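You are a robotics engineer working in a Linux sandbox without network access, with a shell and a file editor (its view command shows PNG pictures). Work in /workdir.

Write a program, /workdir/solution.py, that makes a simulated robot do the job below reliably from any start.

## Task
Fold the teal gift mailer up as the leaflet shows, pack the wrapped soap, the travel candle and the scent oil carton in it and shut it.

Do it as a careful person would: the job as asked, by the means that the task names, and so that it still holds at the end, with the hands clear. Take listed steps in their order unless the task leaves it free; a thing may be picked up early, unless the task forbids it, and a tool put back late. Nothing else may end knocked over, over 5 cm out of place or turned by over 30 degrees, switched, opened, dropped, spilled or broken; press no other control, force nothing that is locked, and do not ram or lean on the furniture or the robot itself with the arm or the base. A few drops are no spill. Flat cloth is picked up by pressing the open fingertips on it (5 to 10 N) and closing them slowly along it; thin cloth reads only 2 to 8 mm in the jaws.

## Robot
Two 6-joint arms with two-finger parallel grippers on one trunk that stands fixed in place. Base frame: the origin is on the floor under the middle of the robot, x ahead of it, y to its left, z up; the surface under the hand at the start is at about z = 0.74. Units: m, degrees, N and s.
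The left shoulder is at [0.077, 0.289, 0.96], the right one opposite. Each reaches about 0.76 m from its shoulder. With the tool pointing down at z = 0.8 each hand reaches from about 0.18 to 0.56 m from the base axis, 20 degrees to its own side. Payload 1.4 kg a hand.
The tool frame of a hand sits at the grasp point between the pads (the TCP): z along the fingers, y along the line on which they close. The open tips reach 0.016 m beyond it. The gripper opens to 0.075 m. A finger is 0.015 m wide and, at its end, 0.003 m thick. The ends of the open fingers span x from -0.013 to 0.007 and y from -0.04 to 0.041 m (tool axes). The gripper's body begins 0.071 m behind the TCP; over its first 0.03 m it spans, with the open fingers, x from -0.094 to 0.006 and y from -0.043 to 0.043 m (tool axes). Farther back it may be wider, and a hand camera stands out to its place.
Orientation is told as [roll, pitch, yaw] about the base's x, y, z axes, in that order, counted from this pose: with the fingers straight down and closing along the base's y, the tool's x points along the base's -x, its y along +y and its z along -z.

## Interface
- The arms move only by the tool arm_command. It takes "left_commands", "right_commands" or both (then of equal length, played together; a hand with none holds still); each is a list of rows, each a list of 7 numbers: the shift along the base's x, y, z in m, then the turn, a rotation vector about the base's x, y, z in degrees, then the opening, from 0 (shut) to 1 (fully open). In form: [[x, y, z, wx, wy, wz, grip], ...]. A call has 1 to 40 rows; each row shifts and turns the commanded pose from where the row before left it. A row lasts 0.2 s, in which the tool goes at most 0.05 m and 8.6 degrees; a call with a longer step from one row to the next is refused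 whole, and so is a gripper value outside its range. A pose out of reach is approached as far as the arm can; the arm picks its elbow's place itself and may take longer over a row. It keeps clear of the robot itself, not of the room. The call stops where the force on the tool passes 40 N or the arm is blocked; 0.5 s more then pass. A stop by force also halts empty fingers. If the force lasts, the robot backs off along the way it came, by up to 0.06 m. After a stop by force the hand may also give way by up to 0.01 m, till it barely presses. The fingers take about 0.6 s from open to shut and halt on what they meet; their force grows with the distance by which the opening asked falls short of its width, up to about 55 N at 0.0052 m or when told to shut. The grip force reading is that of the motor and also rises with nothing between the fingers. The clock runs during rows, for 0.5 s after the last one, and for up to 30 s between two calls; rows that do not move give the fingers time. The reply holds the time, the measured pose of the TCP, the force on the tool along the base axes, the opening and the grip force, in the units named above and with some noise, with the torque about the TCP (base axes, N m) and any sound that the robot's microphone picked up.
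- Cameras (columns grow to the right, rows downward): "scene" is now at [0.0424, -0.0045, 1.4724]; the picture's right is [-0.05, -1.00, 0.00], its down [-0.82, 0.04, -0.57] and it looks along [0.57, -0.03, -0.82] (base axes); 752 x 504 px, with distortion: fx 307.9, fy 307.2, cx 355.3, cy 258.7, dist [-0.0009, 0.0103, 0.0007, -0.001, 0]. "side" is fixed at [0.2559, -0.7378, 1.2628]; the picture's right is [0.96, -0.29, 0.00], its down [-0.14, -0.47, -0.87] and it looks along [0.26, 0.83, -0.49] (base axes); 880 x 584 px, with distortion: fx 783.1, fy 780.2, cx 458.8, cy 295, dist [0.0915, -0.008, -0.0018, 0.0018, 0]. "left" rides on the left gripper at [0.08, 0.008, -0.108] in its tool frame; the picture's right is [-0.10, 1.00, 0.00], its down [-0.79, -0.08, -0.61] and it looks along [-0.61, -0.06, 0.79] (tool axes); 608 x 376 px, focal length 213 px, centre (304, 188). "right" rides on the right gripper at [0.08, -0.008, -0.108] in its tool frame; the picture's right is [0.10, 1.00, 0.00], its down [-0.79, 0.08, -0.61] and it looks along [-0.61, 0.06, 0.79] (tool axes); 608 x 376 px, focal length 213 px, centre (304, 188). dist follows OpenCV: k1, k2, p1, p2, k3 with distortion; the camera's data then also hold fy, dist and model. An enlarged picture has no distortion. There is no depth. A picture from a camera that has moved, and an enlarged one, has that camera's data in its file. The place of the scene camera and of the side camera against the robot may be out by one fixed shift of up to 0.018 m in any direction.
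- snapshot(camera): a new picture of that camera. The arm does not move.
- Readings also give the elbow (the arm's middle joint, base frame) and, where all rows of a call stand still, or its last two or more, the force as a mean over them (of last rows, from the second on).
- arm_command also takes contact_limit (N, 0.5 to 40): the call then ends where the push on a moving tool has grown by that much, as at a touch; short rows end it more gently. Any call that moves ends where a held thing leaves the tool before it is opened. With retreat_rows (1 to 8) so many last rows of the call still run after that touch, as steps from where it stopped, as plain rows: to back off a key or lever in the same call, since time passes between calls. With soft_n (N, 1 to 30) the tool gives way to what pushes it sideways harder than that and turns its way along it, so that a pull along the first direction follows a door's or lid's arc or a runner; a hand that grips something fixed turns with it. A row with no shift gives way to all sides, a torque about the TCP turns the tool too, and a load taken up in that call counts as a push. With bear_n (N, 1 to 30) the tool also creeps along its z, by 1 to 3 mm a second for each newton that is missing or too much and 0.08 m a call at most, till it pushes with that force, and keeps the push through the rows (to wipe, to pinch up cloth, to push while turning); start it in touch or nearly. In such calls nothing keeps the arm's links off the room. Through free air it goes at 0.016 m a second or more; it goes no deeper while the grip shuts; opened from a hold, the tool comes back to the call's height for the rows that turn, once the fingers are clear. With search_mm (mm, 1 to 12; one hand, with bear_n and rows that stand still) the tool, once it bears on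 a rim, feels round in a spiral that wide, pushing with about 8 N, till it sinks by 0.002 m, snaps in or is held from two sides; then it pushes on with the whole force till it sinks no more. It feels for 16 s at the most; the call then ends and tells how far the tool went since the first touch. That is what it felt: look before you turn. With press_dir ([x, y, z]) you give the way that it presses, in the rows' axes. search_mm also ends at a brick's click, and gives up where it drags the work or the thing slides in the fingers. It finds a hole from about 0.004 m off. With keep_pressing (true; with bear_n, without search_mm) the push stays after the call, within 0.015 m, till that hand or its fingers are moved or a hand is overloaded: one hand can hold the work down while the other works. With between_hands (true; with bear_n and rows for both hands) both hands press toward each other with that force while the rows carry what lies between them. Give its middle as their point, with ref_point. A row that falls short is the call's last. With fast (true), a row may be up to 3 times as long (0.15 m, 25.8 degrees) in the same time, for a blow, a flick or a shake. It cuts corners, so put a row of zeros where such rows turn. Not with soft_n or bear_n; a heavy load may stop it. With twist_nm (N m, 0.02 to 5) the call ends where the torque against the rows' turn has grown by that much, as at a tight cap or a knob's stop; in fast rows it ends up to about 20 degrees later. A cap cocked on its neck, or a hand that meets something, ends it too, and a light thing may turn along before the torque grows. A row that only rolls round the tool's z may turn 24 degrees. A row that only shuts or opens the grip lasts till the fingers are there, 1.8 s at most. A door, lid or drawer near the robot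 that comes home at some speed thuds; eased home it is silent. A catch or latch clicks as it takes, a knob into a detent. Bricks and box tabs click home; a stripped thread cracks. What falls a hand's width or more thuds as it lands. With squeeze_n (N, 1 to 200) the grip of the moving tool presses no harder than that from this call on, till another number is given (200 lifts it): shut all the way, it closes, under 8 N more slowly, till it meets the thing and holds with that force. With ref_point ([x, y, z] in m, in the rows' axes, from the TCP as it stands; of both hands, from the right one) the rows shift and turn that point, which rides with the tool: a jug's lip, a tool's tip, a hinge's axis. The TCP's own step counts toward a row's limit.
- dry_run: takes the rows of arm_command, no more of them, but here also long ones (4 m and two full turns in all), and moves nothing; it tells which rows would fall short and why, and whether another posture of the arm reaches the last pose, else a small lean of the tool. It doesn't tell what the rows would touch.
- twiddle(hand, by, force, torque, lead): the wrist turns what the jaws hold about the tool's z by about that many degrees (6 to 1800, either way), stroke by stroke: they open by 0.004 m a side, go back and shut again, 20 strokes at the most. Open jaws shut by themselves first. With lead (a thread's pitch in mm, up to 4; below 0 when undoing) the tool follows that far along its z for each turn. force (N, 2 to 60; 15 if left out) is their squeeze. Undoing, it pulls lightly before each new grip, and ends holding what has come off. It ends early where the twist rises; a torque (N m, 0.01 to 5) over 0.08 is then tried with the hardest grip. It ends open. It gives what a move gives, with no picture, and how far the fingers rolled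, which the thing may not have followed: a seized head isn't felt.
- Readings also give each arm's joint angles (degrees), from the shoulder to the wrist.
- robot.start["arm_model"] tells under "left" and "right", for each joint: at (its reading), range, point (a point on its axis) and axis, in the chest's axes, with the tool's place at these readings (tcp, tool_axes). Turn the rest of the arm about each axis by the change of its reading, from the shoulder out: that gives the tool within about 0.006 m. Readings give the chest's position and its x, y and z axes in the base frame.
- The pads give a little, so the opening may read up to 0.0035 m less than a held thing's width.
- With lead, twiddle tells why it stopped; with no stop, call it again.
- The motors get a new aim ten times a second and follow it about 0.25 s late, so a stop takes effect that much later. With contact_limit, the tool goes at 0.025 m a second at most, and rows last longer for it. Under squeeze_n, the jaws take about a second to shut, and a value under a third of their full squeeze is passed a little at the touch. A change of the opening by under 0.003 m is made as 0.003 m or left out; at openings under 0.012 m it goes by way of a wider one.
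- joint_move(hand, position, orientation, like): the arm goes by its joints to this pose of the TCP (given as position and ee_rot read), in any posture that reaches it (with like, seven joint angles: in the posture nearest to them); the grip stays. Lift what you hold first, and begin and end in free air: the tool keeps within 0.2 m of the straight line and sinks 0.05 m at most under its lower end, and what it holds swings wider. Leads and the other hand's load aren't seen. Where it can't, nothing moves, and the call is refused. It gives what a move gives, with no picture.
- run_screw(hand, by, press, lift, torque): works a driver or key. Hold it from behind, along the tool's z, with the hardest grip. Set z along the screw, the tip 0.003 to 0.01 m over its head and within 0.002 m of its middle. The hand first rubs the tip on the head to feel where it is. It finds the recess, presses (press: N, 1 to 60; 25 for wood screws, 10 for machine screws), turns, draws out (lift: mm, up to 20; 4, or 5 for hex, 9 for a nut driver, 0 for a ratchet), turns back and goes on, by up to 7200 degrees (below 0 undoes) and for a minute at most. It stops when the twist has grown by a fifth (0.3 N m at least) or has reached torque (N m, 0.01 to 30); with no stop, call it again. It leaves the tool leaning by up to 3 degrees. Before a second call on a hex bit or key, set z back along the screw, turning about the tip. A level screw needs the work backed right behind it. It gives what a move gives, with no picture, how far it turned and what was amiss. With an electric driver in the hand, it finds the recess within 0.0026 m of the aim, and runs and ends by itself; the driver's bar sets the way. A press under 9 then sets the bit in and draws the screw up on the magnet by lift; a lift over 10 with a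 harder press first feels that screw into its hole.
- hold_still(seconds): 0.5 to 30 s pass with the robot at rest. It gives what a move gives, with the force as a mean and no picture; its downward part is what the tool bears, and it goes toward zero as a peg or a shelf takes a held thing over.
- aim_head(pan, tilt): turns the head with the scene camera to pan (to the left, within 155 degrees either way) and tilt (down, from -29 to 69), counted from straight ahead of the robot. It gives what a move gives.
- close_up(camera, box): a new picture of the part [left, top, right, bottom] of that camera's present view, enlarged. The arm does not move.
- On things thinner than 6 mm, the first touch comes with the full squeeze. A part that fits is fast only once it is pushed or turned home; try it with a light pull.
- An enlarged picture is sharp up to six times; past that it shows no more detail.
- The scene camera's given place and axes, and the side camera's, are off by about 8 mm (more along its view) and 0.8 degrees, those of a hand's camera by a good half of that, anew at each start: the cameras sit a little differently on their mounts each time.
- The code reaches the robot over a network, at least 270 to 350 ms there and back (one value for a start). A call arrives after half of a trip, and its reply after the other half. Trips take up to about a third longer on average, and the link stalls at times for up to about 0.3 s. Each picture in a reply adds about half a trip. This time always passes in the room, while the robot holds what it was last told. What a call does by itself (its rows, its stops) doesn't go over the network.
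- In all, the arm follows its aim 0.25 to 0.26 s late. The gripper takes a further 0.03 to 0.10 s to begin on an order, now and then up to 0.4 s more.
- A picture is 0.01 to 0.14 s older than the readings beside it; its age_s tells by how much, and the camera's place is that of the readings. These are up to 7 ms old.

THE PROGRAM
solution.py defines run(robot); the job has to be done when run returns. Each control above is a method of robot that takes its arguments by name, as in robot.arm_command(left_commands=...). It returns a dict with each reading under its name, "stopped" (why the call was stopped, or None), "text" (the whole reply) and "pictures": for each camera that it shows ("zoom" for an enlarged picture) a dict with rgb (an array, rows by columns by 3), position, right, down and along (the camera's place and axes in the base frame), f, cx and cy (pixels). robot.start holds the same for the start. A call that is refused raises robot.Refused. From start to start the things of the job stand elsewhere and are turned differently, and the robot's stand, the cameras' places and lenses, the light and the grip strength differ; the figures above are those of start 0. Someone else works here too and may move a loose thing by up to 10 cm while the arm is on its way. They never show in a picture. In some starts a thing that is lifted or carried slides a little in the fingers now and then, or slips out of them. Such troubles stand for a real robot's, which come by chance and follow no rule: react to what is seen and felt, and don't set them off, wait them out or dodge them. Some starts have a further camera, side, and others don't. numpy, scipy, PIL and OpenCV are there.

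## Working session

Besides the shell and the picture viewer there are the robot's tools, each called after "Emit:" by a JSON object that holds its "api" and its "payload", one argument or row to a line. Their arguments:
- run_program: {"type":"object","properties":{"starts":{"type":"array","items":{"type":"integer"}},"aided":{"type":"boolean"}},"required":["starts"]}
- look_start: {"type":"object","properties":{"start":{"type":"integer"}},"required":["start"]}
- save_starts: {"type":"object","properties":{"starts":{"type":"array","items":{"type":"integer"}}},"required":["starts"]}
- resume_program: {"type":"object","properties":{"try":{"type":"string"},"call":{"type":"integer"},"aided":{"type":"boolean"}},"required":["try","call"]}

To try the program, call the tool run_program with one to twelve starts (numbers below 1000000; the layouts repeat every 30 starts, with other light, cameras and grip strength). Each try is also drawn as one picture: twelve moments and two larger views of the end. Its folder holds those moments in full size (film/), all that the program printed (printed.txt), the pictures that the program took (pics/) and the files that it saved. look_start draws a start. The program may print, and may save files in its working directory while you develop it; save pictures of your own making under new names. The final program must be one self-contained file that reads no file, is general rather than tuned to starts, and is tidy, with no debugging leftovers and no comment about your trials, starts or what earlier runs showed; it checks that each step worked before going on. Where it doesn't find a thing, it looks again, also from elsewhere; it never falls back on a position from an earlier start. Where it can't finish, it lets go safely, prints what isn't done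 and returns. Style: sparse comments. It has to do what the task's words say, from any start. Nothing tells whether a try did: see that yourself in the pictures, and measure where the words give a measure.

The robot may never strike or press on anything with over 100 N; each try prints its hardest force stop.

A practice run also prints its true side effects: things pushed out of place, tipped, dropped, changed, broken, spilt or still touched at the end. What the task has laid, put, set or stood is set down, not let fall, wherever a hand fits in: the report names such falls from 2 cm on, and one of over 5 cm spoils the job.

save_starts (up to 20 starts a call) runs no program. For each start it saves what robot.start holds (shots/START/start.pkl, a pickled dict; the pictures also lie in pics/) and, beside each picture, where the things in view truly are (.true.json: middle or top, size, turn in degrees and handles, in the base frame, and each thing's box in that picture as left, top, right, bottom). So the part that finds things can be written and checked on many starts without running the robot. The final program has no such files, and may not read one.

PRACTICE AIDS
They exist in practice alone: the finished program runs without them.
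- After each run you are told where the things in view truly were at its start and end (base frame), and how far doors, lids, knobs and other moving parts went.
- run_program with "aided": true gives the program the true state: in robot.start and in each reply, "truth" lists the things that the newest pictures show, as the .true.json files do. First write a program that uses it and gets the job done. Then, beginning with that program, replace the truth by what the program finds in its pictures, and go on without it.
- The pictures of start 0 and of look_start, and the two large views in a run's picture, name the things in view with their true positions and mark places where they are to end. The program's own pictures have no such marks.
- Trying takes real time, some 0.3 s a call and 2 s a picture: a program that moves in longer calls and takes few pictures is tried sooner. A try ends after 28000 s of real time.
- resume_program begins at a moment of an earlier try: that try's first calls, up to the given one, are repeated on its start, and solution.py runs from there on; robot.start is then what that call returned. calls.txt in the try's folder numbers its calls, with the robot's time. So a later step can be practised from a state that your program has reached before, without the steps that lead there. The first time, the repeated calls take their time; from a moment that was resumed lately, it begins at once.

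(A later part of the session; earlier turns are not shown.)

```bash
cd /workdir && cat src/a.py src/b.py src/c.py
```

```text
"""Fold the gift mailer, pack the three goods and shut it.

Lengths are in mm, angles in degrees, forces in N. The mailer's own frame has its origin on
the table under the middle of the base, X toward the lid and Y to the left.
"""
import copy
import re
from collections import Counter

import cv2
import numpy as np
from scipy.ndimage import map_coordinates
from scipy.optimize import lsq_linear
from scipy.spatial.transform import Rotation

TABLE = 740.0
LEFT, RIGHT = 1, -1
SIDES = (LEFT, RIGHT)
NAME = {LEFT: 'left', RIGHT: 'right'}
EX, EY, EZ = np.eye(3)
DOWN = np.diag([-1.0, 1.0, -1.0])


class GiveUp(Exception):
    """The job cannot be carried on."""


class Halted(Exception):
    """A step did not go as planned and has to be begun again."""


def vec(*values):
    return np.array(values, float)


def sin(angle):
    return np.sin(np.radians(angle))


def cos(angle):
    return np.cos(np.radians(angle))


def unit(v):
    return np.asarray(v, float) / np.linalg.norm(v)


def wrap(angle, period=360):
    return (angle + period / 2) % period - period / 2


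def turn(axis, angle):
    """Rotation matrix about a unit axis."""
    x, y, z = axis
    k = np.array([[0, -z, y], [z, 0, -x], [-y, x, 0]])
    return np.eye(3) + sin(angle) * k + (1 - cos(angle)) * k @ k


def from_rotvec(v):
    return Rotation.from_rotvec(v, degrees=True).as_matrix()


def to_rotvec(rot):
    return Rotation.from_matrix(rot).as_rotvec(degrees=True)


# ---------------------------------------------------------------- arms

JOINTS = [0, 1, 3, 4, 5, 6]
STIFFNESS = np.radians([80e3, 80e3, 80e3, 10e3, 10e3, 10e3])  # N mm per degree
FRICTION = vec(400, 600, 600, 80, 80, 80)  # N mm
GIVE = 0.08  # how much the links yield under load, as a share of what the motors show
STRAIGHT_ELBOW = 30
TIP = vec(-2.5, 0, 16)  # middle of the fingers' end, in the tool frame
FULL_GAP = 75.0
# Boxes round the gripper's body, the wrist, the camera's stalk and the camera, from the fingertip in tool axes.
BULK = np.array([[(-94, -43, -115), (10, 43, -72)], [(-80, -38, -270), (-4, 38, -115)],
                 [(9, -10, -140), (80, 10, -112)], [(74, -24, -160), (115, 24, -120)]])


class Arm:
    """Kinematics of one arm: as the motors read it, and as it truly stands."""

    def __init__(self, start, side):
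        model = start['arm_model'][NAME[side]]
        chest = np.array(start['chest position'])
        self.side = side
        self.zero = np.array(model['at'])[JOINTS]
        self.range = np.array(model['range'])[JOINTS]
        self.limits = np.maximum(self.range.T + [[2], [-2]], vec(-180, -180, STRAIGHT_ELBOW, -180, -180, -180))
        self.points = 1e3 * (np.array(model['point'])[JOINTS] + chest)
        self.axes = [unit(a) for a in np.array(model['axis'])[JOINTS]]
        self.tcp = 1e3 * (np.array(model['tcp']) + chest)
        self.tool = Rotation.from_matrix(np.array(model['tool_axes']).T).as_matrix()
        self.offsets, self.shift = np.zeros(6), np.zeros(3)
        self.lens_turn, self.lens_shift = np.zeros(3), np.zeros(3)

    def read(self, q):
        """Fingertip, tool axes, Jacobian (per degree) and joint places for these joint angles."""
        rot, move, axes, points = np.eye(3), np.zeros(3), [], []
        for axis, point, angle in zip(self.axes, self.points, q - self.zero):
            axes.append(rot @ axis)
            points.append(rot @ point + move)
            step = turn(axis, angle)
            move = move + rot @ (point - step @ point)
            rot = rot @ step
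        axes, points = np.array(axes), np.array(points)
        tip = rot @ (self.tcp + self.tool @ TIP) + move
        jacobian = np.vstack([np.radians(np.cross(axes, tip - points).T), axes.T])
        return tip, rot @ self.tool, jacobian, points

    def true(self, q):
        tip, rot, jacobian, points = self.read(q + self.offsets)
        return tip + self.shift, rot, jacobian, points + self.shift

    def solve(self, model, tip, rot, q, limits=None):
        """Joint angles for a pose. Where they would pass their limits, the hand leans to keep its tip in place."""
        low, high = self.range.T if limits is None else limits
        q = np.clip(q, low, high)
        for _ in range(30):
            at, axes, jacobian, _ = model(q)
            turns = vec(0.3, 0.15, 0.3)[:, None] * rot.T
            jacobian = np.vstack([jacobian[:3], turns @ jacobian[3:], 0.02 * np.eye(6)])
            error = np.r_[tip - at, turns @ to_rotvec(rot @ axes.T), np.zeros(6)]
            step = np.linalg.lstsq(jacobian, error, rcond=None)[0]
            if (q + step < low).any() or (q + step > high).any():
                step = lsq_linear(jacobian, error, (low - q, high - q), method='bvls').x
            q = q + step * min(1, 25 / (abs(step).max() + 1e-9))
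            if abs(step).max() < 0.01:
                break
        return q

    def guess(self, tip):
        out = tip - self.points[0]
        swing = -self.side * np.degrees(np.arctan2(out[1], out[0]))
        return vec(swing, 35, 90, 40, 90, swing)

    def nearest(self, tip, rot):
        return self.read(self.solve(self.read, tip, rot, self.guess(tip), self.limits))[:2]

    def yielding(self, q, way):
        jacobian = self.true(q)[2]
        return (1 + GIVE) * (np.degrees(jacobian[:3].T) @ way.force + jacobian[3:].T @ way.moment) / STIFFNESS

    def aim(self, way):
        """The joint angles at a waypoint, and those to command so that the hand exerts its load there."""
        q = self.solve(self.true, way.tip, way.rot, self.guess(way.tip), self.limits)
        q = self.solve(self.true, way.tip, way.rot, q, self.limits - self.yielding(q, way))
        return q, np.clip(q + self.yielding(q, way), *self.limits)

    def margin(self, way, obstacles=np.zeros((1, 3))):
        """How comfortably a waypoint is reached, roughly in degrees; negative if it is not."""
        q, told = self.aim(way)
        tip, rot, _, _ = self.true(q)
        miss = np.linalg.norm(np.r_[tip - way.tip, to_rotvec(rot @ way.rot.T)])
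        near = ((obstacles - tip) @ rot)[:, None]
        room = np.maximum(BULK[:, 0] - near, near - BULK[:, 1]).max(2).min()
        tip, rot, _, points = self.read(told)
        body = [tip + rot @ p for p in ([105, 0, -140], [-42, 0, -110], [-42, 0, -210])] + [points[3]]
        slab = min(max(p[0] - 140, p[2] - 880) - r for p, r in zip(body, (25, 65, 40, 45)))
        pole = min(np.hypot(*p[:2]) for p in body) - 130
        return min(abs(told - self.limits).min() - miss, slab / 2, pole / 2, room / 1.5)


class Way:
    """A waypoint: true fingertip place, tool axes, finger gap, and the load to exert there."""

    def __init__(self, tip, rot, gap=0.0, force=(0, 0, 0), moment=(0, 0, 0)):
        self.tip, self.rot, self.gap = np.array(tip, float), rot, gap
        self.force, self.moment = np.array(force, float), np.array(moment, float)

    def but(self, shift=0.0, **changes):
        return Way(**{**vars(self), 'tip': self.tip + shift, **changes})


def difference(start, end):
    """The shift of the TCP and the turn that lead from one pose to another."""
    return np.r_[end[0] - start[0] - (end[1] - start[1]) @ TIP, to_rotvec(end[1] @ start[1].T)]


def between(start, end, share):
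    return start[0] + share * (end[0] - start[0]), from_rotvec(share * to_rotvec(end[1] @ start[1].T)) @ start[1]


class Hands:
    """Moves both hands by true poses, and keeps track of what the robot was told."""

    carrying, clicks = False, 0

    def __init__(self, robot):
        self.robot = robot
        self.state = dict(robot.start)
        self.arms = {s: Arm(robot.start, s) for s in SIDES}
        self.told = {s: self.reading(s) for s in SIDES}
        self.gaps = {s: self.gap(s) for s in SIDES}
        self.trims = {s: 1 for s in SIDES}
        self.goals = {}

    def note(self, reply):
        self.state.update(reply)
        self.clicks += str(reply.get('heard')).count('click')
        return reply

    def reading(self, side):
        rot = Rotation.from_euler('xyz', self.state[NAME[side] + '_ee_rot'], degrees=True).as_matrix() @ DOWN
        return 1e3 * np.array(self.state[NAME[side] + '_position']) + rot @ TIP, rot

    def gap(self, side):
        return min(FULL_GAP, 1e3 * self.state[NAME[side] + '_finger_gap'])

    def joints(self, side):
        arm = self.arms[side]
        return arm.solve(arm.read, *self.reading(side), np.array(self.state[NAME[side] + '_joint angles'])[JOINTS])

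    def lag(self, side):
        arm, q = self.arms[side], self.joints(side)
        return q, arm.solve(arm.read, *self.told[side], q) - q

    def pose(self, side):
        q, lag = self.lag(side)
        return self.arms[side].true(q - GIVE * lag)[:2]

    def tip(self, side):
        return self.pose(side)[0]

    def force(self, side):
        """What the fingertip exerts, from how far the soft joints lag behind their aim."""
        q, lag = self.lag(side)
        lever = np.degrees(self.arms[side].true(q)[2][:3].T)
        return np.linalg.lstsq(lever / FRICTION[:, None], STIFFNESS * lag / FRICTION, rcond=None)[0]

    def rows(self, paths, step):
        """The commanded poses and gaps, row by row, each with the number of its waypoint."""
        def longest(pairs, step, angle):
            steps = np.array([difference(a, b) for a, b in pairs]).reshape(-1, 2, 3)
            return (np.linalg.norm(steps, axis=2) / [step, angle]).max()

        rows, poses = [], dict(self.told)
        for leg in range(max(map(len, paths.values()))):
            ways = {s: path[min(leg, len(path) - 1)] for s, path in paths.items()}
            ends = {s: self.arms[s].read(self.arms[s].aim(way)[1])[:2] for s, way in ways.items()}
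            least = int(longest([(poses[s], ends[s]) for s in paths], step, 8)) + 1
            for count in range(least, 4 * least + 4):
                lines = {s: [poses[s]] + [self.arms[s].nearest(*between(poses[s], ends[s], k / count))
                                          for k in range(1, count)] + [ends[s]] for s in paths}
                if longest([pair for line in lines.values() for pair in zip(line, line[1:])], 49, 8.5) < 1:
                    break
            else:
                raise Halted('there is no smooth way')
            rows += [(leg, {s: (lines[s][k + 1], np.clip(ways[s].gap, 0, FULL_GAP)) for s in paths})
                     for k in range(count)]
            poses.update(ends)
        return rows

    def play(self, rows, **options):
        """One call of the robot. Returns how many rows were done, and why it ended early if it did."""
        sides, commands = list(rows[0][1]), {}
        poses = {s: [self.told[s]] + [row[s][0] for _, row in rows] for s in sides}
        for s in sides:
            commands[NAME[s] + '_commands'] = [
                [*(difference(a, b) / [1e3, 1e3, 1e3, 1, 1, 1]).tolist(), float(row[s][1] / FULL_GAP)]
                for a, b, (_, row) in zip(poses[s], poses[s][1:], rows)]
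        idle = {s: self.reading(s) for s in SIDES if s not in sides}
        try:
            reply = self.note(self.robot.arm_command(**commands, **options))
        except self.robot.Refused as why:
            raise Halted(f'refused: {why}')
        short = {s: why for s in sides for key, why in reply.items() if key.startswith(NAME[s] + ' hand out of reach')}
        trouble = reply['stopped'] or ' '.join(short.values())
        numbers = re.findall(r'row (\d+)', trouble)
        done = min([int(n) for n in numbers] + [len(rows)])
        for s in sides:
            self.told[s], self.gaps[s] = rows[done - 1][1][s]
        for s, why in short.items():
            length = np.linalg.norm(difference(*poses[s][done - 1:done + 1])[:3])
            lack = 1e3 * float((re.findall(r'short by ([\d.]+) m', why) or [0])[0])
            self.told[s], self.trims[s] = between(*poses[s][done - 1:done + 1], max(0, 1 - lack / (length + 0.1))), 0
        for s in SIDES if reply['stopped'] else ():
            self.told[s], self.trims[s] = idle.get(s) or self.reading(s), 0
        return done, trouble

    def move(self, paths, step=35.0, rest=0, patience=3, **options):
        """Play a path (or one waypoint) for each hand named."""
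        paths = {s: p if isinstance(p, list) else [p] for s, p in paths.items()}
        bearing = [s for s, goal in self.goals.items() if any(way.force[2] < -10 for way in [goal] + paths.get(s, []))]
        self.goals.update({s: path[-1] for s, path in paths.items()})
        rows = self.rows(paths, step)
        rows += rows[-1:] * rest
        for first in range(0, len(rows), 40):
            done, trouble = self.play(rows[first:first + 40], **options)
            # Card sliding out of the jaws stops a call, and so may the friction in an arm that bears down hard.
            # Any stop takes the load off both hands.
            strained = [s for s in bearing if re.search(NAME[s] + r' hand\): the force .* at 4[0-5] N', trouble)]
            if patience and (strained or 'left the tool' in trouble and not self.carrying):
                paths = {s: paths.get(s, [])[rows[first + done - 1][0]:] or [goal] for s, goal in self.goals.items()}
                paths.update({s: [way.but(force=0.85 * way.force) for way in paths[s]] for s in strained})
                return self.move(paths, step, rest, patience - 1, **options)
            if trouble:
                raise Halted(trouble)

    def trim(self, side):
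        """With the hand at rest in free air, correct the record of what it was told."""
        self.trims[side] += 1
        self.told[side] = between(self.told[side], self.reading(side), max(1 / self.trims[side], 0.1))

# ---------------------------------------------------------------- the mailer

CARD = 2.5
ROLL = {'outer': 90, 'top': 80, 'inner': 100}  # the creases of a finished side wall
MOST = {'front': 108, 'back': 108, 'lid': 92, 'tuck': 90}  # how far creases can stand when left alone


class Panel:
    """A rigid piece of the blank. Its outline is given flat, and it folds up about its crease."""

    def __init__(self, parent, crease, outward, outline, creased, holes=()):
        self.parent = parent
        self.crease = vec(*crease, CARD / 2)
        self.outward = vec(*outward, 0)
        self.axis = np.cross(self.outward, EZ)
        outline = np.array(outline, float)
        hull = cv2.convexHull(outline.astype('float32'))[:, 0].astype(float)
        sides = np.roll(hull, -1, 0) - hull
        self.normals = sides[:, ::-1] * [1, -1] / np.linalg.norm(sides, axis=1)[:, None]
        self.limits = (self.normals * hull).sum(1)
        self.outline = np.c_[outline, np.full(len(outline), CARD / 2)]
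        marks = []
        for loop, sign in [(outline, 1)] + [(np.array(h, float), -1) for h in holes]:
            sign *= np.sign(cv2.contourArea(loop.astype('float32'), True))
            for i, (a, b) in enumerate(zip(loop, np.roll(loop, -1, 0))):
                length = np.linalg.norm(b - a)
                normal = sign * (b - a)[::-1] * [1, -1] / length
                count = int(length / 5) if length > 6 else 0
                cut = loop is not outline or i not in creased
                marks += [[*(a + (b - a) * (k + 0.5) / count), CARD / 2, *normal, 0, cut] for k in range(count)]
        self.marks = np.array(marks).reshape(-1, 7)
        self.spread = np.vstack([k * self.marks[::2, :3] + (1 - k) * self.outline.mean(0) for k in (1, 0.65, 0.3)])


def both_halves(half):
    return half + [(x, -y) for x, y in half[::-1]]


def make_panels():
    slots = [[(a * 17, b * 84.7), (a * 39.7, b * 84.7), (a * 39.7, b * 89.4), (a * 17, b * 89.4)]
             for a in (1, -1) for b in (1, -1)]
    panels = {
        'base': Panel(None, (0, 0), (1, 0), both_halves([(-54.1, 93.3), (54.1, 93.3)]), range(4), slots),
        'front': Panel('base', (-54.1, 0), (-1, 0), both_halves(
            [(-54.1, 91.1), (-108.7, 91.1), (-108.7, 10.8), (-103.3, 9.4), (-98.6, 3.5)]), (0, 8, 9)),
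        'back': Panel('base', (54.1, 0), (1, 0), both_halves([(54.1, 91.1), (109.3, 91.1)]), range(4)),
        'lid': Panel('back', (108.7, 0), (1, 0), both_halves([(107.7, 83), (213.5, 83)]), range(4)),
        'tuck': Panel('lid', (212.3, 0), (1, 0), both_halves(
            [(212.3, 77.6), (239, 77.6), (248, 75.8), (255.3, 71), (260, 63.7), (261.8, 55)]), (11,))}
    ear = [(57.3, 89.8), (57.3, 136.3), (61, 140.2), (91.2, 140.2), (105.3, 115), (107, 89.8)]
    for side in SIDES:
        for name, parent, crease, outline, creased in (
                ('front ear', 'front', 89.8, [(-x, y) for x, y in ear], (5,)),
                ('back ear', 'back', 89.8, ear, (5,)),
                ('outer', 'base', 93.3, [(55.3, 93.3), (55.3, 149.5), (-55.3, 149.5), (-55.3, 93.3)], (1, 3)),
                ('top', ('outer', side), 148.2, [(51, 147.1), (51, 156.3), (-51, 156.3), (-51, 147.1)], (1, 3)),
                ('inner', ('top', side), 155.1, [
                    (51, 155.1), (48.4, 208.8), (38.5, 208.8), (17.5, 208.8), (-17.5, 208.8), (-38.5, 208.8),
                    (-48.4, 208.8), (-51, 155.1)], (2, 4, 7)),
                ('wing', 'lid', 81.7, [
                    (111.3, 81.7), (112.5, 90), (116, 97), (121.5, 104.5), (130, 112.5), (141.5, 120),
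                    (155.3, 128.3), (190.6, 128.3), (206.7, 81.7)], (8,))):
            panels[name, side] = Panel(
                parent, (0, side * crease), (0, side), [(x, side * y) for x, y in outline], creased)
    return panels


PANELS = make_panels()


class Mailer:
    """Where the mailer lies (x, y, heading) and how far each crease is folded."""

    def __init__(self, place, angles=None):
        self.place = np.array(place, float)
        self.angles = dict(angles or {name: 0.0 for name in PANELS})

    def folded(self, changes):
        return Mailer(self.place, {**self.angles, **changes})

    @property
    def rot(self):
        return turn(EZ, self.place[2])

    def at(self, *point):
        return vec(*self.place[:2], TABLE) + self.rot @ vec(*point)

    def way(self, *direction):
        return self.rot @ vec(*direction)

    def local(self, point):
        return (point - self.at(0, 0, 0)) @ self.rot

    def frames(self):
        """For each panel, the rotation and shift that take its flat outline into the room."""
        frames = {'base': (self.rot, self.at(0, 0, 0))}
        for name, panel in PANELS.items():
            if panel.parent:
                rot, shift = frames[panel.parent]
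                fold = turn(panel.axis, self.angles[name])
                frames[name] = rot @ fold, shift + rot @ (panel.crease - fold @ panel.crease)
        return frames

    def corners(self):
        return [PANELS[name].outline @ rot.T + shift for name, (rot, shift) in self.frames().items()]

    def surface(self):
        return np.vstack([PANELS[name].spread @ rot.T + shift for name, (rot, shift) in self.frames().items()])

    def exposed(self):
        """The panels whose edges are not covered by others."""
        covered = [(ear, s) for s in SIDES if self.rolled(s) > 250 for ear in ('front ear', 'back ear')]
        return [name for name in PANELS if name not in covered + ['base'] * bool(self.angles['front'] > 60)]

    def rolled(self, side):
        """The angle of a side's inner wall against the table."""
        return sum(self.angles[name, side] for name in ROLL)


def carried_by(name):
    """A panel and all that hangs on it."""
    return [name] + [n for child, p in PANELS.items() if p.parent == name for n in carried_by(child)]
```

```bash
cd /workdir && cat src/f.py src/g.py
```

```text
# ---------------------------------------------------------------- looking and moving about

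# Where a hand looks at the blank from: along its reach, across it, height; lean back, lean aside, roll.
LOOKOUTS = [(-40, 0, 170, 10, 0, 0), (-60, 60, 110, 35, 25, 50), (20, 40, 70, 10, 35, -70),
            (-110, 0, 80, 42, 0, 0), (-20, -50, 90, 25, -30, -60), (-60, -40, 100, 15, -25, 75),
            (0, 0, 130, 20, 10, 30), (-70, 20, 120, 25, -10, -30)]


def posture(back=0.0, aside=0.0, roll=0.0):
    """Tool axes for a hand that leans toward -X and toward +Y, with its jaws turned from Y by roll."""
    along = -unit([-np.tan(np.radians(back)), np.tan(np.radians(aside)), 1])
    across = unit(np.cross(turn(EZ, roll) @ EY, along))
    return np.c_[across, np.cross(along, across), along]


def slant(side, toward, rise):
    """Tool axes for a low hand that comes from its side, swung toward -X and raised over the table."""
    return turn(EZ, side * toward) @ posture(0, side * (90 - rise))


class Station:
    """The robot at its table: both hands, the head's camera and what is known of the mailer."""

    def __init__(self, robot):
        self.robot, self.hands = robot, Hands(robot)
        self.mailer = self.scene = self.table = self.last_look = None
        self.tabs = {s: 0 for s in SIDES}
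        self.head_turn, self.head_shift = np.eye(3), np.zeros(3)

    def home(self, side):
        return Way((250, 460 if side == LEFT else -420, 920), DOWN)

    def park(self, *sides):
        ways = {s: Way(*self.hands.pose(s), self.hands.gaps[s]) for s in sides}
        self.hands.move({s: [way.but(max(0, TABLE + 120 - way.tip[2]) * EZ), self.home(s).but(gap=way.gap)]
                         for s, way in ways.items()}, step=45)

    def withdraw(self, side, back=60):
        """Let go, back the hand out along its fingers and raise it."""
        hands = self.hands
        way = Way(*hands.pose(side), hands.gaps[side])
        if hands.gap(side) > 1.5:
            hands.move({side: way}, step=15)
            way.gap = max(way.gap, hands.gap(side) + 14)
        out = way.but(-back * way.rot[:, 2] + (60 - back) * EZ, gap=way.gap and max(way.gap, 60))
        hands.move({side: [way] * 3 + [out, out.but(max(0, TABLE + 100 - out.tip[2]) * EZ)]}, step=25, squeeze_n=200)

    def get_clear(self):
        self.hands.carrying = False
        waiting = sorted(SIDES, key=lambda s: -self.hands.tip(s)[2])
        for back in (60, 60, 25, 0, 0, -20, 0, 0):
            side = waiting.pop(0)
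            try:
                if self.hands.tip(side)[2] < TABLE + 150:
                    self.withdraw(side, back)
                self.park(side)
            except Halted:
                waiting.append(side)
            if not waiting:
                return

    def corrected(self, picture):
        view = View(picture)
        view.rot, view.eye = self.head_turn @ view.rot, view.eye + self.head_shift
        return view

    def close_up(self, box):
        view = self.corrected(self.robot.close_up(camera='scene', box=box)['pictures']['zoom'])
        view.box = box
        return view

    def hand_view(self, side):
        hands = self.hands
        picture = hands.note(self.robot.snapshot(camera=NAME[side]))['pictures'][NAME[side]]
        sighting = Sighting(picture, hands.joints(side), hands.reading(side), hands.gap(side))
        sighting.view.rot, sighting.view.eye = sighting.expected(hands.arms[side])
        return sighting.view

    def enlarge(self, points, border=30):
        """A close-up from the head's camera that takes in these points."""
        pixels, size = self.scene.project(np.array(points)), self.scene.size
        middle = (pixels.max(0) + pixels.min(0)) / 2
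        half = size * np.clip(((np.ptp(pixels, axis=0) / 2 + border * self.scene.f / 800) / size).max(), 0.085, 0.5)
        middle = np.clip(middle, half, size - half)
        return self.close_up([int(v) for v in np.r_[middle - half, middle + half]])

    def picture_of(self, mailer, border=30):
        return self.enlarge(np.vstack(mailer.corners()), border)

    def survey(self):
        """Find the flat blank and set the head's camera right by it."""
        for pan in (6, 30, -20):
            self.hands.note(self.robot.aim_head(pan=pan, tilt=60))
            self.head_turn, self.head_shift = np.eye(3), np.zeros(3)
            self.scene = View(self.robot.snapshot(camera='scene')['pictures']['scene'])
            mailer, score = find_mailer(self.scene, Mailer((400, 100, 0)), range(-180, 180, 4), 450)
            if score < 0.6:
                continue
            view = self.picture_of(mailer)
            rot, eye = view.rot, view.eye
            fit_edges(mailer, view, [20, 12, 8, 6], place=(20, 20, 5))
            share, count = fit_edges(mailer, view, [8, 5, 3, 2, 2], camera=(1, 10))
            if share > 0.7 and count > 200:
                self.mailer, self.head_turn, self.head_shift = mailer, view.rot @ rot.T, view.eye - eye
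                self.table = Table(self.overview(), mailer)
                return
        raise GiveUp('the flat mailer was not found')

    def lookout(self, side, spec, gap):
        arm, (along, across, height, back, aside, roll) = self.hands.arms[side], spec
        out = self.mailer.at(20, 0, 0) - arm.points[0]
        facing = turn(EZ, np.degrees(np.arctan2(out[1], out[0])))
        rot, distance = facing @ posture(back, side * aside, side * roll), np.hypot(*out[:2]) + along
        for _ in range(12):
            tip = vec(*arm.points[0][:2], TABLE) + facing @ vec(distance, side * across, height)
            if arm.margin(Way(tip, rot)) > 5:
                return Way(tip, rot, gap)
            distance += 25 * np.sign(430 - distance)
        return None

    def calibrate_arm(self, side):
        """Learn how the arm truly stands from its own camera's pictures of the blank."""
        hands, arm, sightings = self.hands, self.hands.arms[side], []
        for i, spec in enumerate(LOOKOUTS):
            way = self.lookout(side, spec, 0.0 if i % 2 else FULL_GAP)
            if way is None or len(sightings) >= 6:
                continue
            hands.move({side: way}, step=45, rest=3)
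            picture = hands.note(self.robot.snapshot(camera=NAME[side]))['pictures'][NAME[side]]
            hands.trim(side)
            sighting = Sighting(picture, hands.joints(side), hands.reading(side), hands.gap(side))
            if locate_camera(arm, sighting, self.mailer, rough=len(sightings) < 2):
                sightings.append(sighting)
                fit_arm(arm, sightings)
        self.park(side)
        fingertips = find_fingertips(arm, sightings)
        misfits = fit_arm(arm, sightings, fingertips)
        say('calibrated', side, np.round(misfits, 1), len(fingertips), arm.offsets, arm.shift, arm.lens_shift)  # dev
        return len(fingertips) > 0 and sum(m < 5 for m in misfits) >= 5

    def calibrate(self):
        for _ in range(4):
            try:
                self.park(*SIDES)
                self.survey()
                if all(map(self.calibrate_arm, SIDES)) and fit_edges(
                        self.mailer, self.picture_of(self.mailer), [2], place=(0.1, 0.1, 0.1))[0] > 0.7:
                    return
            except Halted as why:
                say('   HALTED', why)  # dev
                self.get_clear()
        raise GiveUp('the arms could not be calibrated')

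    def overview(self):
        self.scene = self.corrected(self.robot.snapshot(camera='scene')['pictures']['scene'])
        return self.scene

    def look(self, before):
        """With the hands out of the way, see where the mailer is and how it is folded now."""
        m = self.mailer
        fixed = [(name, s) for s in SIDES if self.tabs[s] for name in (*ROLL, 'front ear', 'back ear')]
        fixed += ['base'] + ['front', 'back'] * all(self.tabs.values())
        fixed += [('wing', s) for s in SIDES if m.angles['lid'] > 35]
        for attempt in range(4):
            shut = ['lid', 'tuck'] if m.angles['lid'] > 60 and attempt == 0 else []
            creases = [name for name in PANELS if name not in fixed + shut]
            view = self.enlarge(np.vstack(m.corners() + Mailer(m.place, before.angles).corners()), 40)
            dev_keep(self, view, m, before, creases)  # dev
            m = read_creases(m, view, creases)
            share, count = fit_edges(m, view, [2], place=(0.1, 0.1, 0.1))
            dev_seen(self, m, view, share, count)  # dev
            if share > (0.3 if attempt > 1 else 0.45) and count > 50:
                self.mailer, self.last_look = m, view
                return
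            m = find_mailer(self.overview(), before if attempt % 2 else self.mailer, range(-60, 61, 3), 170)[0]
        raise GiveUp('the mailer is not to be seen')

    def confirm(self):
        """Make sure that no card has turned up where there was none at the last look."""
        view = self.close_up(self.last_look.box)
        scale = view.f / np.linalg.norm(self.mailer.at(0, 0, 0) - view.eye)
        leaning = [self.mailer.folded({'back': self.mailer.angles['back'] + a}) for a in (-10, 0, 10)]
        known = np.max([self.last_look.teal] + [silhouette(m, view) for m in leaning], 0).astype('uint8')
        known = cv2.dilate(known, np.ones((int(8 * scale),) * 2))
        fresh = cv2.morphologyEx((view.teal > known).astype('uint8'), cv2.MORPH_OPEN, np.ones((3, 3)))
        if fresh.sum() > 100 * scale ** 2: say('   confirm', fresh.sum() / scale ** 2)  # dev
        if fresh.sum() > 900 * scale ** 2:
            raise Halted('the mailer has moved')

# ---------------------------------------------------------------- handling the card


def jut(rot, direction):
    """How far the end of a finger stands out from its middle in a direction."""
    x, _, z = direction @ rot
    return max(6.2 * x, -4.5 * x) + 1.3 * (1 - z)


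def pressing(point, rot, force=0.0):
    return Way(point + jut(rot, -EZ) * EZ, rot, 0, -force * EZ)


def behind(mailer, name, point, rot, push=0.0, draw=0.0, clear=0.0):
    """A fingertip on the outside of a panel, pushing it in and toward its crease."""
    (axes, shift), outward = mailer.frames()[name], PANELS[name].outward
    normal = axes[:, 2]
    return Way(axes @ vec(*point, 0) + shift - (jut(rot, normal) + clear) * normal, rot, 0,
               push * normal - draw * axes @ outward)


def moment(name, angle, rest):
    """Roughly what it takes, in N mm, to bend a crease from its rest to an angle."""
    kind = name if isinstance(name, str) else name[0]
    limit = {'front': 230, 'back': 230, 'lid': 170, 'tuck': 140, 'front ear': 50, 'back ear': 50}.get(kind, 105)
    return limit * np.clip((angle - rest) / max(12, 0.7 * rest), 0, 1)


def rest_after(peak):
    """The angle to which a crease springs back."""
    return max(0.0, 0.6 * (peak - 16))


def first_fit(options, margin):
    """The first option with a good margin of reach, or else the best one."""
    best = (-np.inf, None)
    for option in options:
        best = max(best, (margin(option), option), key=lambda pair: pair[0])
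        if best[0] > 6:
            break
    if best[0] < 2: say('   posture', best[1] if isinstance(best[1], tuple) else '', best[0])  # dev
    return best[1]


class Handler(Station):
    untouched = False  # nothing has been folded since the last look

    def easiest(self, side, options, ways):
        return first_fit(options, lambda option: min(map(self.hands.arms[side].margin, ways(option))))

    def stance(self, side, postures, point, force=0.0, height=CARD):
        """Tool axes with which a fingertip can bear on a point of the mailer."""
        m = self.mailer
        return m.rot @ posture(*self.easiest(
            side, postures, lambda p: [pressing(m.at(*point, height), m.rot @ posture(*p), force)]))

    def travel(self, side, way, height=90):
        """Go to a waypoint by way of a safe height, slowing down toward the end."""
        tip, rot = self.hands.pose(side)
        level = max(TABLE + height, min(tip[2], way.tip[2]))
        drop = max(0, level - way.tip[2])
        self.hands.move({side: [Way((*tip[:2], max(level, tip[2])), rot, self.hands.gaps[side]), way.but(drop * EZ)]
                         + [way.but(z * EZ) for z in (26, 13, 5, 0) if z < drop]}, rest=2)
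        self.hands.trim(side)
        if self.untouched:
            self.confirm()

    def press(self, spots, force):
        """Set fingertips on the card and bear down: spots gives a point and tool axes for each hand."""
        for side, (point, rot) in spots.items():
            self.travel(side, pressing(point + 8 * EZ, rot))
        self.hands.move({s: [pressing(p - 2 * EZ, rot)] * 2 + [pressing(p, rot, force)]
                         for s, (p, rot) in spots.items()}, step=8)

    def hold(self, side, point, postures, force, height=CARD):
        self.press({side: (self.mailer.at(*point, height), self.stance(side, postures, point, force, height))}, force)

    def lift_off(self, *sides, height=30):
        ways = {s: Way(*self.hands.pose(s), self.hands.gaps[s]) for s in sides}
        self.hands.move({s: [way, way.but(height * EZ)] for s, way in ways.items()})

    def pry(self, side, name, edge, span, rot, top):
        """Bend a flat flap up with one hand: one finger bears on the card behind the crease, the
        other takes the flap by its cut edge, and the hand rocks over the first."""
        hands, panel = self.hands, PANELS[name]
        out, axis = self.mailer.rot @ panel.outward, self.mailer.rot @ panel.axis
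        pivot = self.mailer.at(*edge, CARD + jut(rot, -EZ)) - span * out

        def rocked(angle, lift, gap, inner=0.0, outer=0.0):
            half = turn(axis, angle) @ out * (gap / 2 + 1)
            return Way(pivot + half + lift * EZ, turn(axis, angle) @ rot, gap,
                       -(inner + outer) * EZ, (inner - outer) * np.cross(half, EZ))

        wide = span + 5
        self.travel(side, rocked(-2.3, 6, wide))
        hands.move({side: [rocked(-2.3, -2, wide)] * 2 + [rocked(-2.3, 0, wide, 22, 5)]}, step=6)
        hands.move({side: rocked(-2.3, 0, span - 1, 22, 5).but(gap=0)}, squeeze_n=12, rest=7)
        tr(self, f'pinched {hands.gap(side):.1f}', side)  # dev
        hands.move({side: [rocked(a, 0, span - 1, 25, -min(3, a / 4)).but(gap=0) for a in np.linspace(0, top, 8)]})
        tr(self, f'rocked {hands.gap(side):.1f}', side)  # dev
        hands.move({side: [rocked(top, 0, span - 1, 12).but(gap=span + 12)] * 2 + [
            rocked(top / 2, 0, span + 12, 4), rocked(top / 2, 50, span + 12)]}, squeeze_n=200)

    def sweep(self, side, path, angles, most=4.0):
        """Follow path(angle, extra push) through the angles, pushing harder where the fingertip falls behind."""
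        extra, self.untouched = 0.0, False
        for start, end in zip(angles, angles[1:]):
            steps = np.linspace(start, end, 4)[1:]
            for _ in range(3):
                self.hands.move({side: [path(a, extra) for a in steps]}, step=12)
                way = path(end, 0.0)
                lag = (way.tip - self.hands.tip(side)) @ unit(path(end, 1.0).force - way.force)
                extra, steps = np.clip(extra + 0.15 * lag, 0, most), [end]
                trace(self, f'  a{end:.0f} extra {extra:.1f}', side, way)  # dev
                if lag < 5:
                    break

    def follow(self, side, ways, most, gain=0.11, near=5.5):
        """Take the fingertip through the waypoints, with more force where it is held back. Returns its last lag."""
        hands, extra, self.untouched = self.hands, np.zeros(3), False
        for way in ways:
            for _ in range(3):
                hands.move({side: way.but(force=way.force + extra)}, step=10)
                lag = way.tip - hands.tip(side)
                extra = np.clip(extra + gain * lag, -most, most)
                trace(self, f'  gap {way.gap:.0f} extra {extra @ self.mailer.rot}', side, way)  # dev
                if np.linalg.norm(lag) < near:
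                    break
            if np.linalg.norm(lag) > 16:
                break
        return np.linalg.norm(lag)

    def on_wall(self, side, place, lean, down=0.0):
        """Jaws shut on the top of a side wall."""
        m, along = Mailer(place), -12 if self.mailer.angles['wing', side] < 45 else -19
        return Way(m.at(along, 90 * side, 39), m.rot @ posture(lean), 0, -down * EZ)

    def grip_wall(self, side, down, *places):
        """Take the box by a side wall, in a way that also suits these other places."""
        place, leans = self.mailer.place, (33, 39, 44, 27) if self.mailer.angles['wing', side] < 45 else (40, 45, 36)
        lean = self.easiest(side, leans, lambda b: [self.on_wall(side, p, b, down) for p in (place, *places)])
        way = self.on_wall(side, place, lean)
        self.travel(side, way.but(38 * EZ, gap=30), height=110)
        self.hands.move({side: way.but(gap=30)}, step=15, rest=1)
        self.hands.move({side: way}, squeeze_n=25, rest=5)
        if not 6 < self.hands.gap(side) < 12:
            raise Halted('the wall is not in the jaws')
        self.hands.move({side: self.on_wall(side, place, lean, down)}, step=8)
        return lean

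    def let_go_wall(self, side):
        way = Way(*self.hands.pose(side), 28)
        self.hands.move({side: [way.but(gap=0), way, way, way.but(-45 * way.rot[:, 2]), way.but(
            -45 * way.rot[:, 2] + 50 * EZ)]}, step=20, squeeze_n=200)

    def slide_box(self, route):
        """Slide the box along a list of places, held by a side wall."""
        side = max((s for s in SIDES if self.tabs[s]),
                   key=lambda s: min(self.hands.arms[s].margin(self.on_wall(s, p, 36)) for p in (route[0], route[-1])))
        lean = self.grip_wall(side, 1.0, route[-1])
        self.hands.move({side: [self.on_wall(side, p, lean, 1.0) for p in route]}, step=15, rest=2)
        self.let_go_wall(side)
        self.mailer.place = route[-1].copy()

    def slide_blank(self, route, force=6):
        """Slide the unfolded mailer along a list of places, with a fingertip on each side panel."""
        def ways(side, lean, places):
            rot = posture(lean[0], side * lean[1], side * lean[2])
            return [pressing(Mailer(place).at(-10, 118 * side, CARD), rot, force) for place in places]

        leans = ((10, 15, 0), (15, 30, -45), (25, 38, -45), (0, 15, -60), (-12, 15, -80), (-22, 10, -80))
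        paths = {s: ways(s, self.easiest(s, leans, lambda lean: ways(s, lean, route[::2] + route[-1:])), route)
                 for s in SIDES}
        self.press({s: (self.mailer.at(-10, 118 * s, CARD), path[0].rot) for s, path in paths.items()}, force)
        drag = 0.42 * force + 2
        self.hands.move({s: [b.but(force=b.force + drag * unit(b.tip - a.tip)) for a, b in zip(path, path[1:])]
                         for s, path in paths.items()}, step=15, rest=1)
        self.lift_off(*SIDES)
        self.mailer.place = route[-1].copy()

    def route(self, ideal, room, slack=1.5):
        """A way over the bare table to the best place for the work, or None if the mailer lies well enough.
        Each row of ideal gives a y, and the x and heading that suit the arms there."""
        m, table = self.mailer, self.table
        foot = m.local(m.surface())
        foot = foot[foot[:, 2] < 65]
        shift, (ys, xs, headings) = np.mean([arm.shift for arm in self.hands.arms.values()], 0), np.array(ideal).T

        def clearance(place):
            return table.clearance(foot @ turn(EZ, place[2]).T + place)

        def cost(place):
            x, y = place[:2] - shift[:2]
            overhang = max(0, table.edge + 95 - place[0])
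            return (((x - np.interp(y, ys, xs)) / 22) ** 2 + ((place[2] - np.interp(y, ys, headings)) / 4.5) ** 2
                    + ((y - ys[0]) / 60) ** 2 + (overhang / 8) ** 2)

        now = clearance(m.place)
        places = np.mgrid[340:500:8, 20:360:8, -6:26:2].reshape(3, -1).T.astype(float)
        for goal in sorted(places, key=cost):
            if cost(m.place) + max(0, 0.75 * room - now) / 3 < 1.15 * cost(goal) + slack:
                return None
            for detour in (0, 40, 80, 130) if clearance(goal) >= room else ():
                stops = [m.place, m.place + detour * EY, goal + detour * EY, goal]
                route = [m.place] + [p for a, b in zip(stops, stops[1:]) for p in np.linspace(
                    a, b, int(np.ceil(np.linalg.norm((b - a) * [1, 1, 3]) / 25)) + 1)[1:]]
                if min(map(clearance, route)) >= min(now - 3, 8):
                    return route
        return None
```

```bash
cd /workdir && cat src/j.py src/k.py
```

```text
# ---------------------------------------------------------------- shutting

# How the hand stands (swing toward the robot, rise over the table) at each angle of a wing.
WING_STROKE = [(0, 32, 32), (35, 55, 34), (62, 70, 33), (90, 62, 32), (120, 55, 30), (160, 55, 28)]
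# Tucking in: the angles of the lid and the flap, the hand's lean, the far finger's room, the push along X and down.
TUCKING = [(50, 80, 25, 16, 1.0, 0.5), (52, 92, 28, 12, 1.9, 0.8), (53, 102, 30, 7, 2.8, 1.0),
           (55, 110, 31, 2, 3.1, 1.1), (59, 112, 33, 0, 2.9, 1.4), (64, 112, 35, 0, 2.6, 1.7),
           (68, 110, 35, 0, 2.4, 2.0), (71, 107, 33, 0, 2.0, 2.2)]


class Closer(Packer):
    catching = ()  # the wings that may have kept the lid from going down
    lid_down = False  # a fingertip has felt the lid lie on the box
    nudge = 0  # how much farther in the tuck flap is to be pushed than planned

    def steady_box(self, side, force=16):
        """A fingertip bears on the narrow top of a side wall, out of the lid's way."""
        m, hands, spot = self.mailer, self.hands, vec(-12, 88 * side, 57)
        rot = self.stance(side, [(back, 30 * side) for back in (28, 36)], spot[:2], force + 2, spot[2])
        aim = way = pressing(m.at(*spot), rot)

        def miss():
            return (hands.tip(side) - way.tip) @ m.rot

        self.travel(side, way.but(10 * EZ))
        for _ in range(9):
            hands.move({side: [aim.but(6 * EZ), aim.but(-3 * EZ)]}, step=8, rest=1)
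            tr(self, f'landed {miss()[1]:.1f}', side)  # dev
            if abs(miss()[1]) < 2:
                hands.move({side: [aim.but(force=-share * force * EZ) for share in (0.35, 0.7, 1)]}, rest=1)
                tr(self, 'bearing', side)  # dev
                if -4 < side * miss()[1] < 3.3:
                    break
            aim = aim.but(m.way(0, -0.8 * miss()[1], 0))
        if np.linalg.norm(miss() / [15, 4.5, 12]) > 1:
            raise Halted('the finger is not on the wall')
        hands.arms[side].shift = hands.arms[side].shift - 0.85 * (miss()[2] - 1) * EZ
        del hands.goals[side]  # once unloaded it must not bear down again, as it would slip off

    def at_wing(self, side, angle, rest, clear=0.0):
        """A finger behind a wing: at first its side takes the wing's edge, later its tip pushes on."""
        name, (angles, *leans) = ('wing', side), np.array(WING_STROKE).T
        toward, rise = (np.interp(angle, angles, lean) for lean in leans)
        m, overlap = self.mailer, np.interp(angle, (0, 70, 120, 160), (13, 11, 10, 12))
        shape = m.folded({name: angle, 'lid': m.angles['lid'] + np.interp(angle, (0, 70, 100, 160), (0, 2, 0, -8))})
        push = moment(name, angle, rest) / np.interp(angle, (50, 75, 130), (48, 35, 45))
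        slope = np.tan(np.radians(max(0, toward - angle)))
        way = behind(shape, name, (160, (128.3 - overlap) * side), m.rot @ slant(side, toward, rise),
                     push, 0.8 * slope * push, clear + overlap * slope)
        return way.but(force=way.force - 0.3 * push * sin(angle) * EZ)

    def fold_wing(self, side, peak=178):
        m, rest = self.mailer, self.mailer.angles['wing', side]
        self.grip_wall(-side, 14)
        start = self.at_wing(side, rest - 8, rest, clear=10)
        self.travel(side, start.but(m.way(0, 55 * side, 25)), height=130)
        self.hands.move({side: start}, step=20)
        if self.follow(side, [self.at_wing(side, a, rest) for a in np.arange(peak, rest + 5, -20)[::-1]], 2.5) > 16:
            raise Halted('the wing does not go round')
        tr(self, 'peak', side, -side, fresh=True)  # dev
        ways = [self.at_wing(side, angle, 100, clear) for angle, clear in ((150, 0), (125, 0), (100, 3), (80, 10))]
        self.hands.move({side: ways + [ways[-1].but(m.way(-20, 70 * side, 30))]}, step=10)
        self.withdraw(-side)
        m.angles['wing', side], self.catching = 97, [s for s in self.catching if s != side]

    def best_hand(self, asides, ways):
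        """The hand, and its lean to its own side, that get through ways(lean) most easily."""
        def ease(option):
            side, aside = option
            return min(*map(self.hands.arms[side].margin, ways(aside)), 20 - abs(aside) / 6)

        return max(((side, side * aside) for side in SIDES for aside in asides), key=ease)

    def on_tuck(self, lid, angle, aside, gap=0.0, push=0.0, lid_rest=0.0):
        """Jaws astride the tuck flap, come from its free edge."""
        m, side = self.mailer, np.sign(aside)
        axes, shift = m.folded({'lid': lid, 'tuck': angle}).frames()['tuck']
        rot = axes @ turn(EY, 90) @ posture(0, aside, -90 * side)
        return Way(axes @ vec(226.3, 25 * side, CARD / 2) + shift, rot, gap,
                   (push + moment('lid', -lid, -lid_rest)) / 104 * m.way(cos(lid), 0, sin(lid)), m.way(0, -push, 0))

    def fold_tuck(self, peak=126, back=-42):
        """Crease the tuck flap, bending the lid back as far as the wrist needs it."""
        m, hands, lid, rest = self.mailer, self.hands, self.mailer.angles['lid'], self.mailer.angles['tuck']
        side, aside = self.best_hand(
            (30, 42, 54), lambda a: [self.on_tuck(lid, rest, a), self.on_tuck(back, peak, a, push=160)])
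        after, lid_after = max(rest, rest_after(peak)), -rest_after(-back)
        self.steady_box(-side)
        around = self.on_tuck(lid, rest, aside, gap=60, lid_rest=lid)
        self.travel(side, around.but(m.way(0, 85 * side, 5)), height=150)
        hands.move({side: around}, step=15)
        hands.move({side: around.but(gap=0)}, squeeze_n=30, rest=5)
        tr(self, f'astride {hands.gap(side):.1f}', side, -side, fresh=True)  # dev
        if not 1 < hands.gap(side) < 6:
            raise Halted('the tuck flap is not in the jaws')
        hands.move({side: [self.on_tuck(b, a, aside, push=moment('tuck', a, rest))
                           for b, a in np.linspace((lid, rest), (back, peak), 7)[1:]]}, step=10, rest=2)
        tr(self, f'tuck {hands.gap(side):.1f}', side, fresh=True)  # dev
        ways = [self.on_tuck(b, a, aside, 0, moment('tuck', a, after), lid_after)
                for b, a in np.linspace((back, peak), (lid_after, after), 4)]
        hands.move({side: ways}, step=12)
        tr(self, 'eased', side, fresh=True)  # dev
        around = ways[-1].but(gap=40)
        hands.move({side: [around] * 3 + [around.but(m.way(0, 100 * side, 5))]}, step=15, squeeze_n=200)
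        self.withdraw(-side)
        m.angles.update(lid=lid_after, tuck=after)

    def fork(self, lean):
        """The left hand's axes with its jaws along X, come from the left."""
        return self.mailer.rot @ turn(EY, -lean) @ posture(0, 42, -90)

    def on_lid(self, lid, force=0.0, lean=-10, gap=42, reach=71):
        """The far fingertip on the lid."""
        rot = self.fork(lean)
        way = behind(self.mailer.folded({'back': 90, 'lid': lid}), 'lid', (108.7 + reach, -22), rot, force)
        return way.but(-gap / 2 * rot[:, 1], gap=gap, moment=np.cross(gap / 2 * rot[:, 1], way.force))

    def crease_lid(self, peak=78):
        """Bend the lid well down with the tuck flap still outside. It comes back half way, and stays pliant."""
        m, rest = self.mailer, self.mailer.angles['lid']
        self.steady_box(RIGHT, 21)

        def at(lid, rest=rest):
            return self.on_lid(lid, moment('lid', lid, rest) / 72, lean=6, gap=0, reach=81)

        self.travel(LEFT, at(rest - 16).but(m.way(0, 150, 0)), height=130)
        self.hands.move({LEFT: at(rest - 16)}, step=20)
        if self.follow(LEFT, [at(lid) for lid in np.arange(peak, rest + 4, -14)[::-1]], 3, 0.07) > 16:
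            self.catching = SIDES
            raise Halted('the lid does not go down')
        easing = [at(lid, 42) for lid in (62, 48, 34, 22)]
        self.hands.move({LEFT: easing + [at(22).but(70 * EZ, force=0 * EZ)]}, step=15)
        self.withdraw(RIGHT)
        m.angles['lid'] = 42

    def over_corner(self, lid, tuck, lean, room, along=0.0, down=0.0, reach=36):
        """The near fingertip on the tuck flap and the far one over the lid."""
        m, rot = self.mailer, self.fork(lean)
        axes, shift = m.folded({'back': 90, 'lid': lid, 'tuck': tuck}).frames()['tuck']
        gap = min(64, (reach * sin(tuck) + 2) / cos(lid - lean) + room)
        return pressing(axes @ vec(212.3 + reach, -22, 0) + shift, rot).but(
            gap / 2 * rot[:, 1], gap=gap, force=m.way(along, 0, -down))

    def press_home(self):
        m, hands = self.mailer, self.hands
        hands.move({LEFT: [self.on_lid(91, force) for force in (7, 12, 17)]}, step=8, rest=1)
        tr(self, f'pressed {hands.tip(LEFT)[2] - self.on_lid(91).tip[2]:.1f}', LEFT, RIGHT, fresh=True)  # dev
        self.lid_down = hands.tip(LEFT)[2] < self.on_lid(85).tip[2]
        self.lift_off(LEFT, height=70)
        m.angles.update(lid=90, tuck=88)

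    def tuck_in(self):
        """Bring the lid down with the tuck flap bent in, so that it passes inside the front wall."""
        m, hands, rest = self.mailer, self.hands, self.mailer.angles['tuck']
        self.steady_box(RIGHT, 21)
        start = self.over_corner(m.angles['lid'] + m.angles['back'] - 90, rest, 22, 28)
        self.travel(LEFT, start.but(14 * EZ), height=170)
        ways = [self.over_corner(*step).but(m.way(self.nudge * (step[1] > 100), 0, 0))
                for step in TUCKING if step[1] > rest + 4]
        if self.follow(LEFT, ways, 3, 0.06, near=4) > 10:
            way = Way(*hands.pose(LEFT), 66)
            self.nudge += -4 if m.local(way.tip)[0] > m.local(ways[-1].tip)[0] + 6 else 3
            hands.move({LEFT: [way.but(m.way(-10, 0, 0))] * 3}, step=8)
            raise Halted('the tuck flap does not go in')
        for step in ((72, 4, 14), (75, 4.5, -10)):
            hands.move({LEFT: self.on_lid(*step)}, step=8, rest=1)
            tr(self, f'over {step}', LEFT, RIGHT, fresh=True)  # dev
        self.press_home()
        self.withdraw(RIGHT)

    def press_lid(self):
        self.travel(LEFT, self.on_lid(80).but(35 * EZ), height=150)
        self.press_home()

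    def look_at_lid(self):
        """From above, a shut lid has the outline of a half open one, so the right hand looks at it from aside."""
        m = self.mailer
        poses = [m.rot @ slant(RIGHT, toward, rise) for rise in (26, 34) for toward in (35, 20, 50)]
        self.travel(RIGHT, self.easiest(RIGHT, [Way(m.at(0, 0, 60) - rot @ vec(-20, 0, 210), rot, FULL_GAP)
                                                for rot in poses], lambda way: [way]), height=150)
        view = self.hand_view(RIGHT)
        self.park(RIGHT)
        dev_keep(self, view, m, m, ['lid', 'tuck'])  # dev
        m.angles['lid'], m.angles['tuck'] = read_lid(m, view)
        say('  lid', m.angles['lid'], m.angles['tuck'])  # dev

# ---------------------------------------------------------------- the job

# Places that suit the arms: y, then x and heading.
FOLDING_PLACES = [(90, 413, 5), (150, 415, 7), (200, 408, 11), (240, 397, 14), (280, 388, 18)]
LAST_WALL_PLACES = [(90, 424, 2), (200, 424, 5)]
PACKING_PLACES = [(40, 415, 0), (200, 420, 4)]


class Job(Closer):
    def folding_steps(self):
        m, angles = self.mailer, self.mailer.angles
        for side in (RIGHT, LEFT):
            if self.tabs[side] == 1:
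                yield 2, None, self.seat_side, side
        if all(self.tabs.values()):
            return
        places = LAST_WALL_PLACES if self.tabs[RIGHT] else FOLDING_PLACES
        if (self.tabs[RIGHT] or angles['outer', RIGHT] < 20) and self.route(places, 16):
            yield 4, None, self.slide, places, 16
        for side in SIDES:
            if not self.tabs[side] and m.rolled(side) < (6 if side in self.pried else 22):
                yield 6, 'a side wall does not come up', self.pry_side, side
        if angles['front'] < (17 if angles['back'] < 25 else 13):
            yield 5, 'the front wall does not come up', self.pry_front
        if angles['back'] < 25:
            yield 4, 'the back wall does not come up', self.raise_back
        for name, fold in (('front', self.fold_front), ('back', self.fold_back)):
            if angles[name] < 68:
                yield 4, f'the {name} wall does not stay up', fold
        for side in (RIGHT, LEFT):
            if self.tabs[side]:
                continue
            if m.rolled(side) > 250:
                yield 3, 'a side wall does not lock', self.seat_side, side
            least = min(angles['front ear', side], angles['back ear', side])
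            if least < 82 and angles['outer', side] < 20:
                most, fault = (2, None) if least > 70 else (5, 'an ear does not stay in')
                yield most, fault, self.fold_ears, side
            if min(angles['front'], angles['back']) < 81 and side == RIGHT:
                yield 2, None, self.square_walls
            yield 5, 'a side wall does not lock', self.roll_side, side

    def packing_steps(self):
        if self.route(PACKING_PLACES, 45):
            yield 2, None, self.slide, PACKING_PLACES, 45
        self.find_goods()
        shoulder = self.hands.arms[RIGHT].points[0]
        for good in sorted(self.goods, key=lambda g: (not g.round, np.linalg.norm(g.foot - shoulder))):
            if not self.packed(good):
                yield 7, f'the {good.name} is not in the box', self.pack, good

    def closing_steps(self):
        angles = self.mailer.angles
        if angles['lid'] > 20:
            self.look_at_lid()
        if angles['lid'] < 12 and self.route(PACKING_PLACES, 45, slack=5):
            yield 3, None, self.slide, PACKING_PLACES, 45
        if angles['tuck'] < 55 and angles['lid'] + angles['tuck'] < 95:
            yield 3, None, self.fold_tuck
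        if angles['lid'] < 28:
            for side in (RIGHT, LEFT):
                if angles['wing', side] < 86 or side in self.catching:
                    yield 5, 'a wing does not stay in' if angles['wing', side] < 75 else None, self.fold_wing, side
            yield 4, None, self.crease_lid
        if angles['lid'] < 61:
            yield 5, 'the lid does not shut', self.tuck_in
        if angles['lid'] < 80 or not self.lid_down:
            yield 3, 'the lid does not stay shut', self.press_lid

    def slide(self, ideal, room):
        route = self.route(ideal, room)
        say('   route', route[0], route[-1], len(route))  # dev
        if any(self.tabs.values()):
            self.slide_box(route)
        else:
            self.slide_blank(route)

    def work(self, steps):
        """Do the first step that is wanted and has tries left, look, and go on till none is wanted.
        A step is its number of tries, what is wrong if they fail (None if it can be left), and what to call."""
        tries = Counter()
        for _ in range(80):
            before, self.untouched = self.mailer.folded({}), True
            try:
                for most, fault, action, *args in steps():
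                    key = action.__name__, repr(args)
                    if tries[key] < most:
                        break
                    if fault:
                        raise GiveUp(fault)
                else:
                    return
                tries[key] += 1
                dev_step(self, key, tries[key])  # dev
                action(*args)
                self.park(*SIDES)
            except Halted as why:
                say('   HALTED', why)  # dev
                self.get_clear()
            self.look(before)
        raise GiveUp('the work does not get on')


def run(robot):
    robot = Counted(robot)  # dev
    job = Job(robot)
    left = [('folded', job.folding_steps), ('packed', job.packing_steps), ('shut', job.closing_steps)]
    try:
        job.calibrate()
        job.look(job.mailer)
        while left:
            job.work(left[0][1])
            left.pop(0)
        print('The mailer is folded, packed and shut.')
    except Exception as why:
        job.get_clear()
        print(f"Not done: the mailer is not {', not '.join(name for name, _ in left)} ({why}).")
    dev_end(job)  # dev
```

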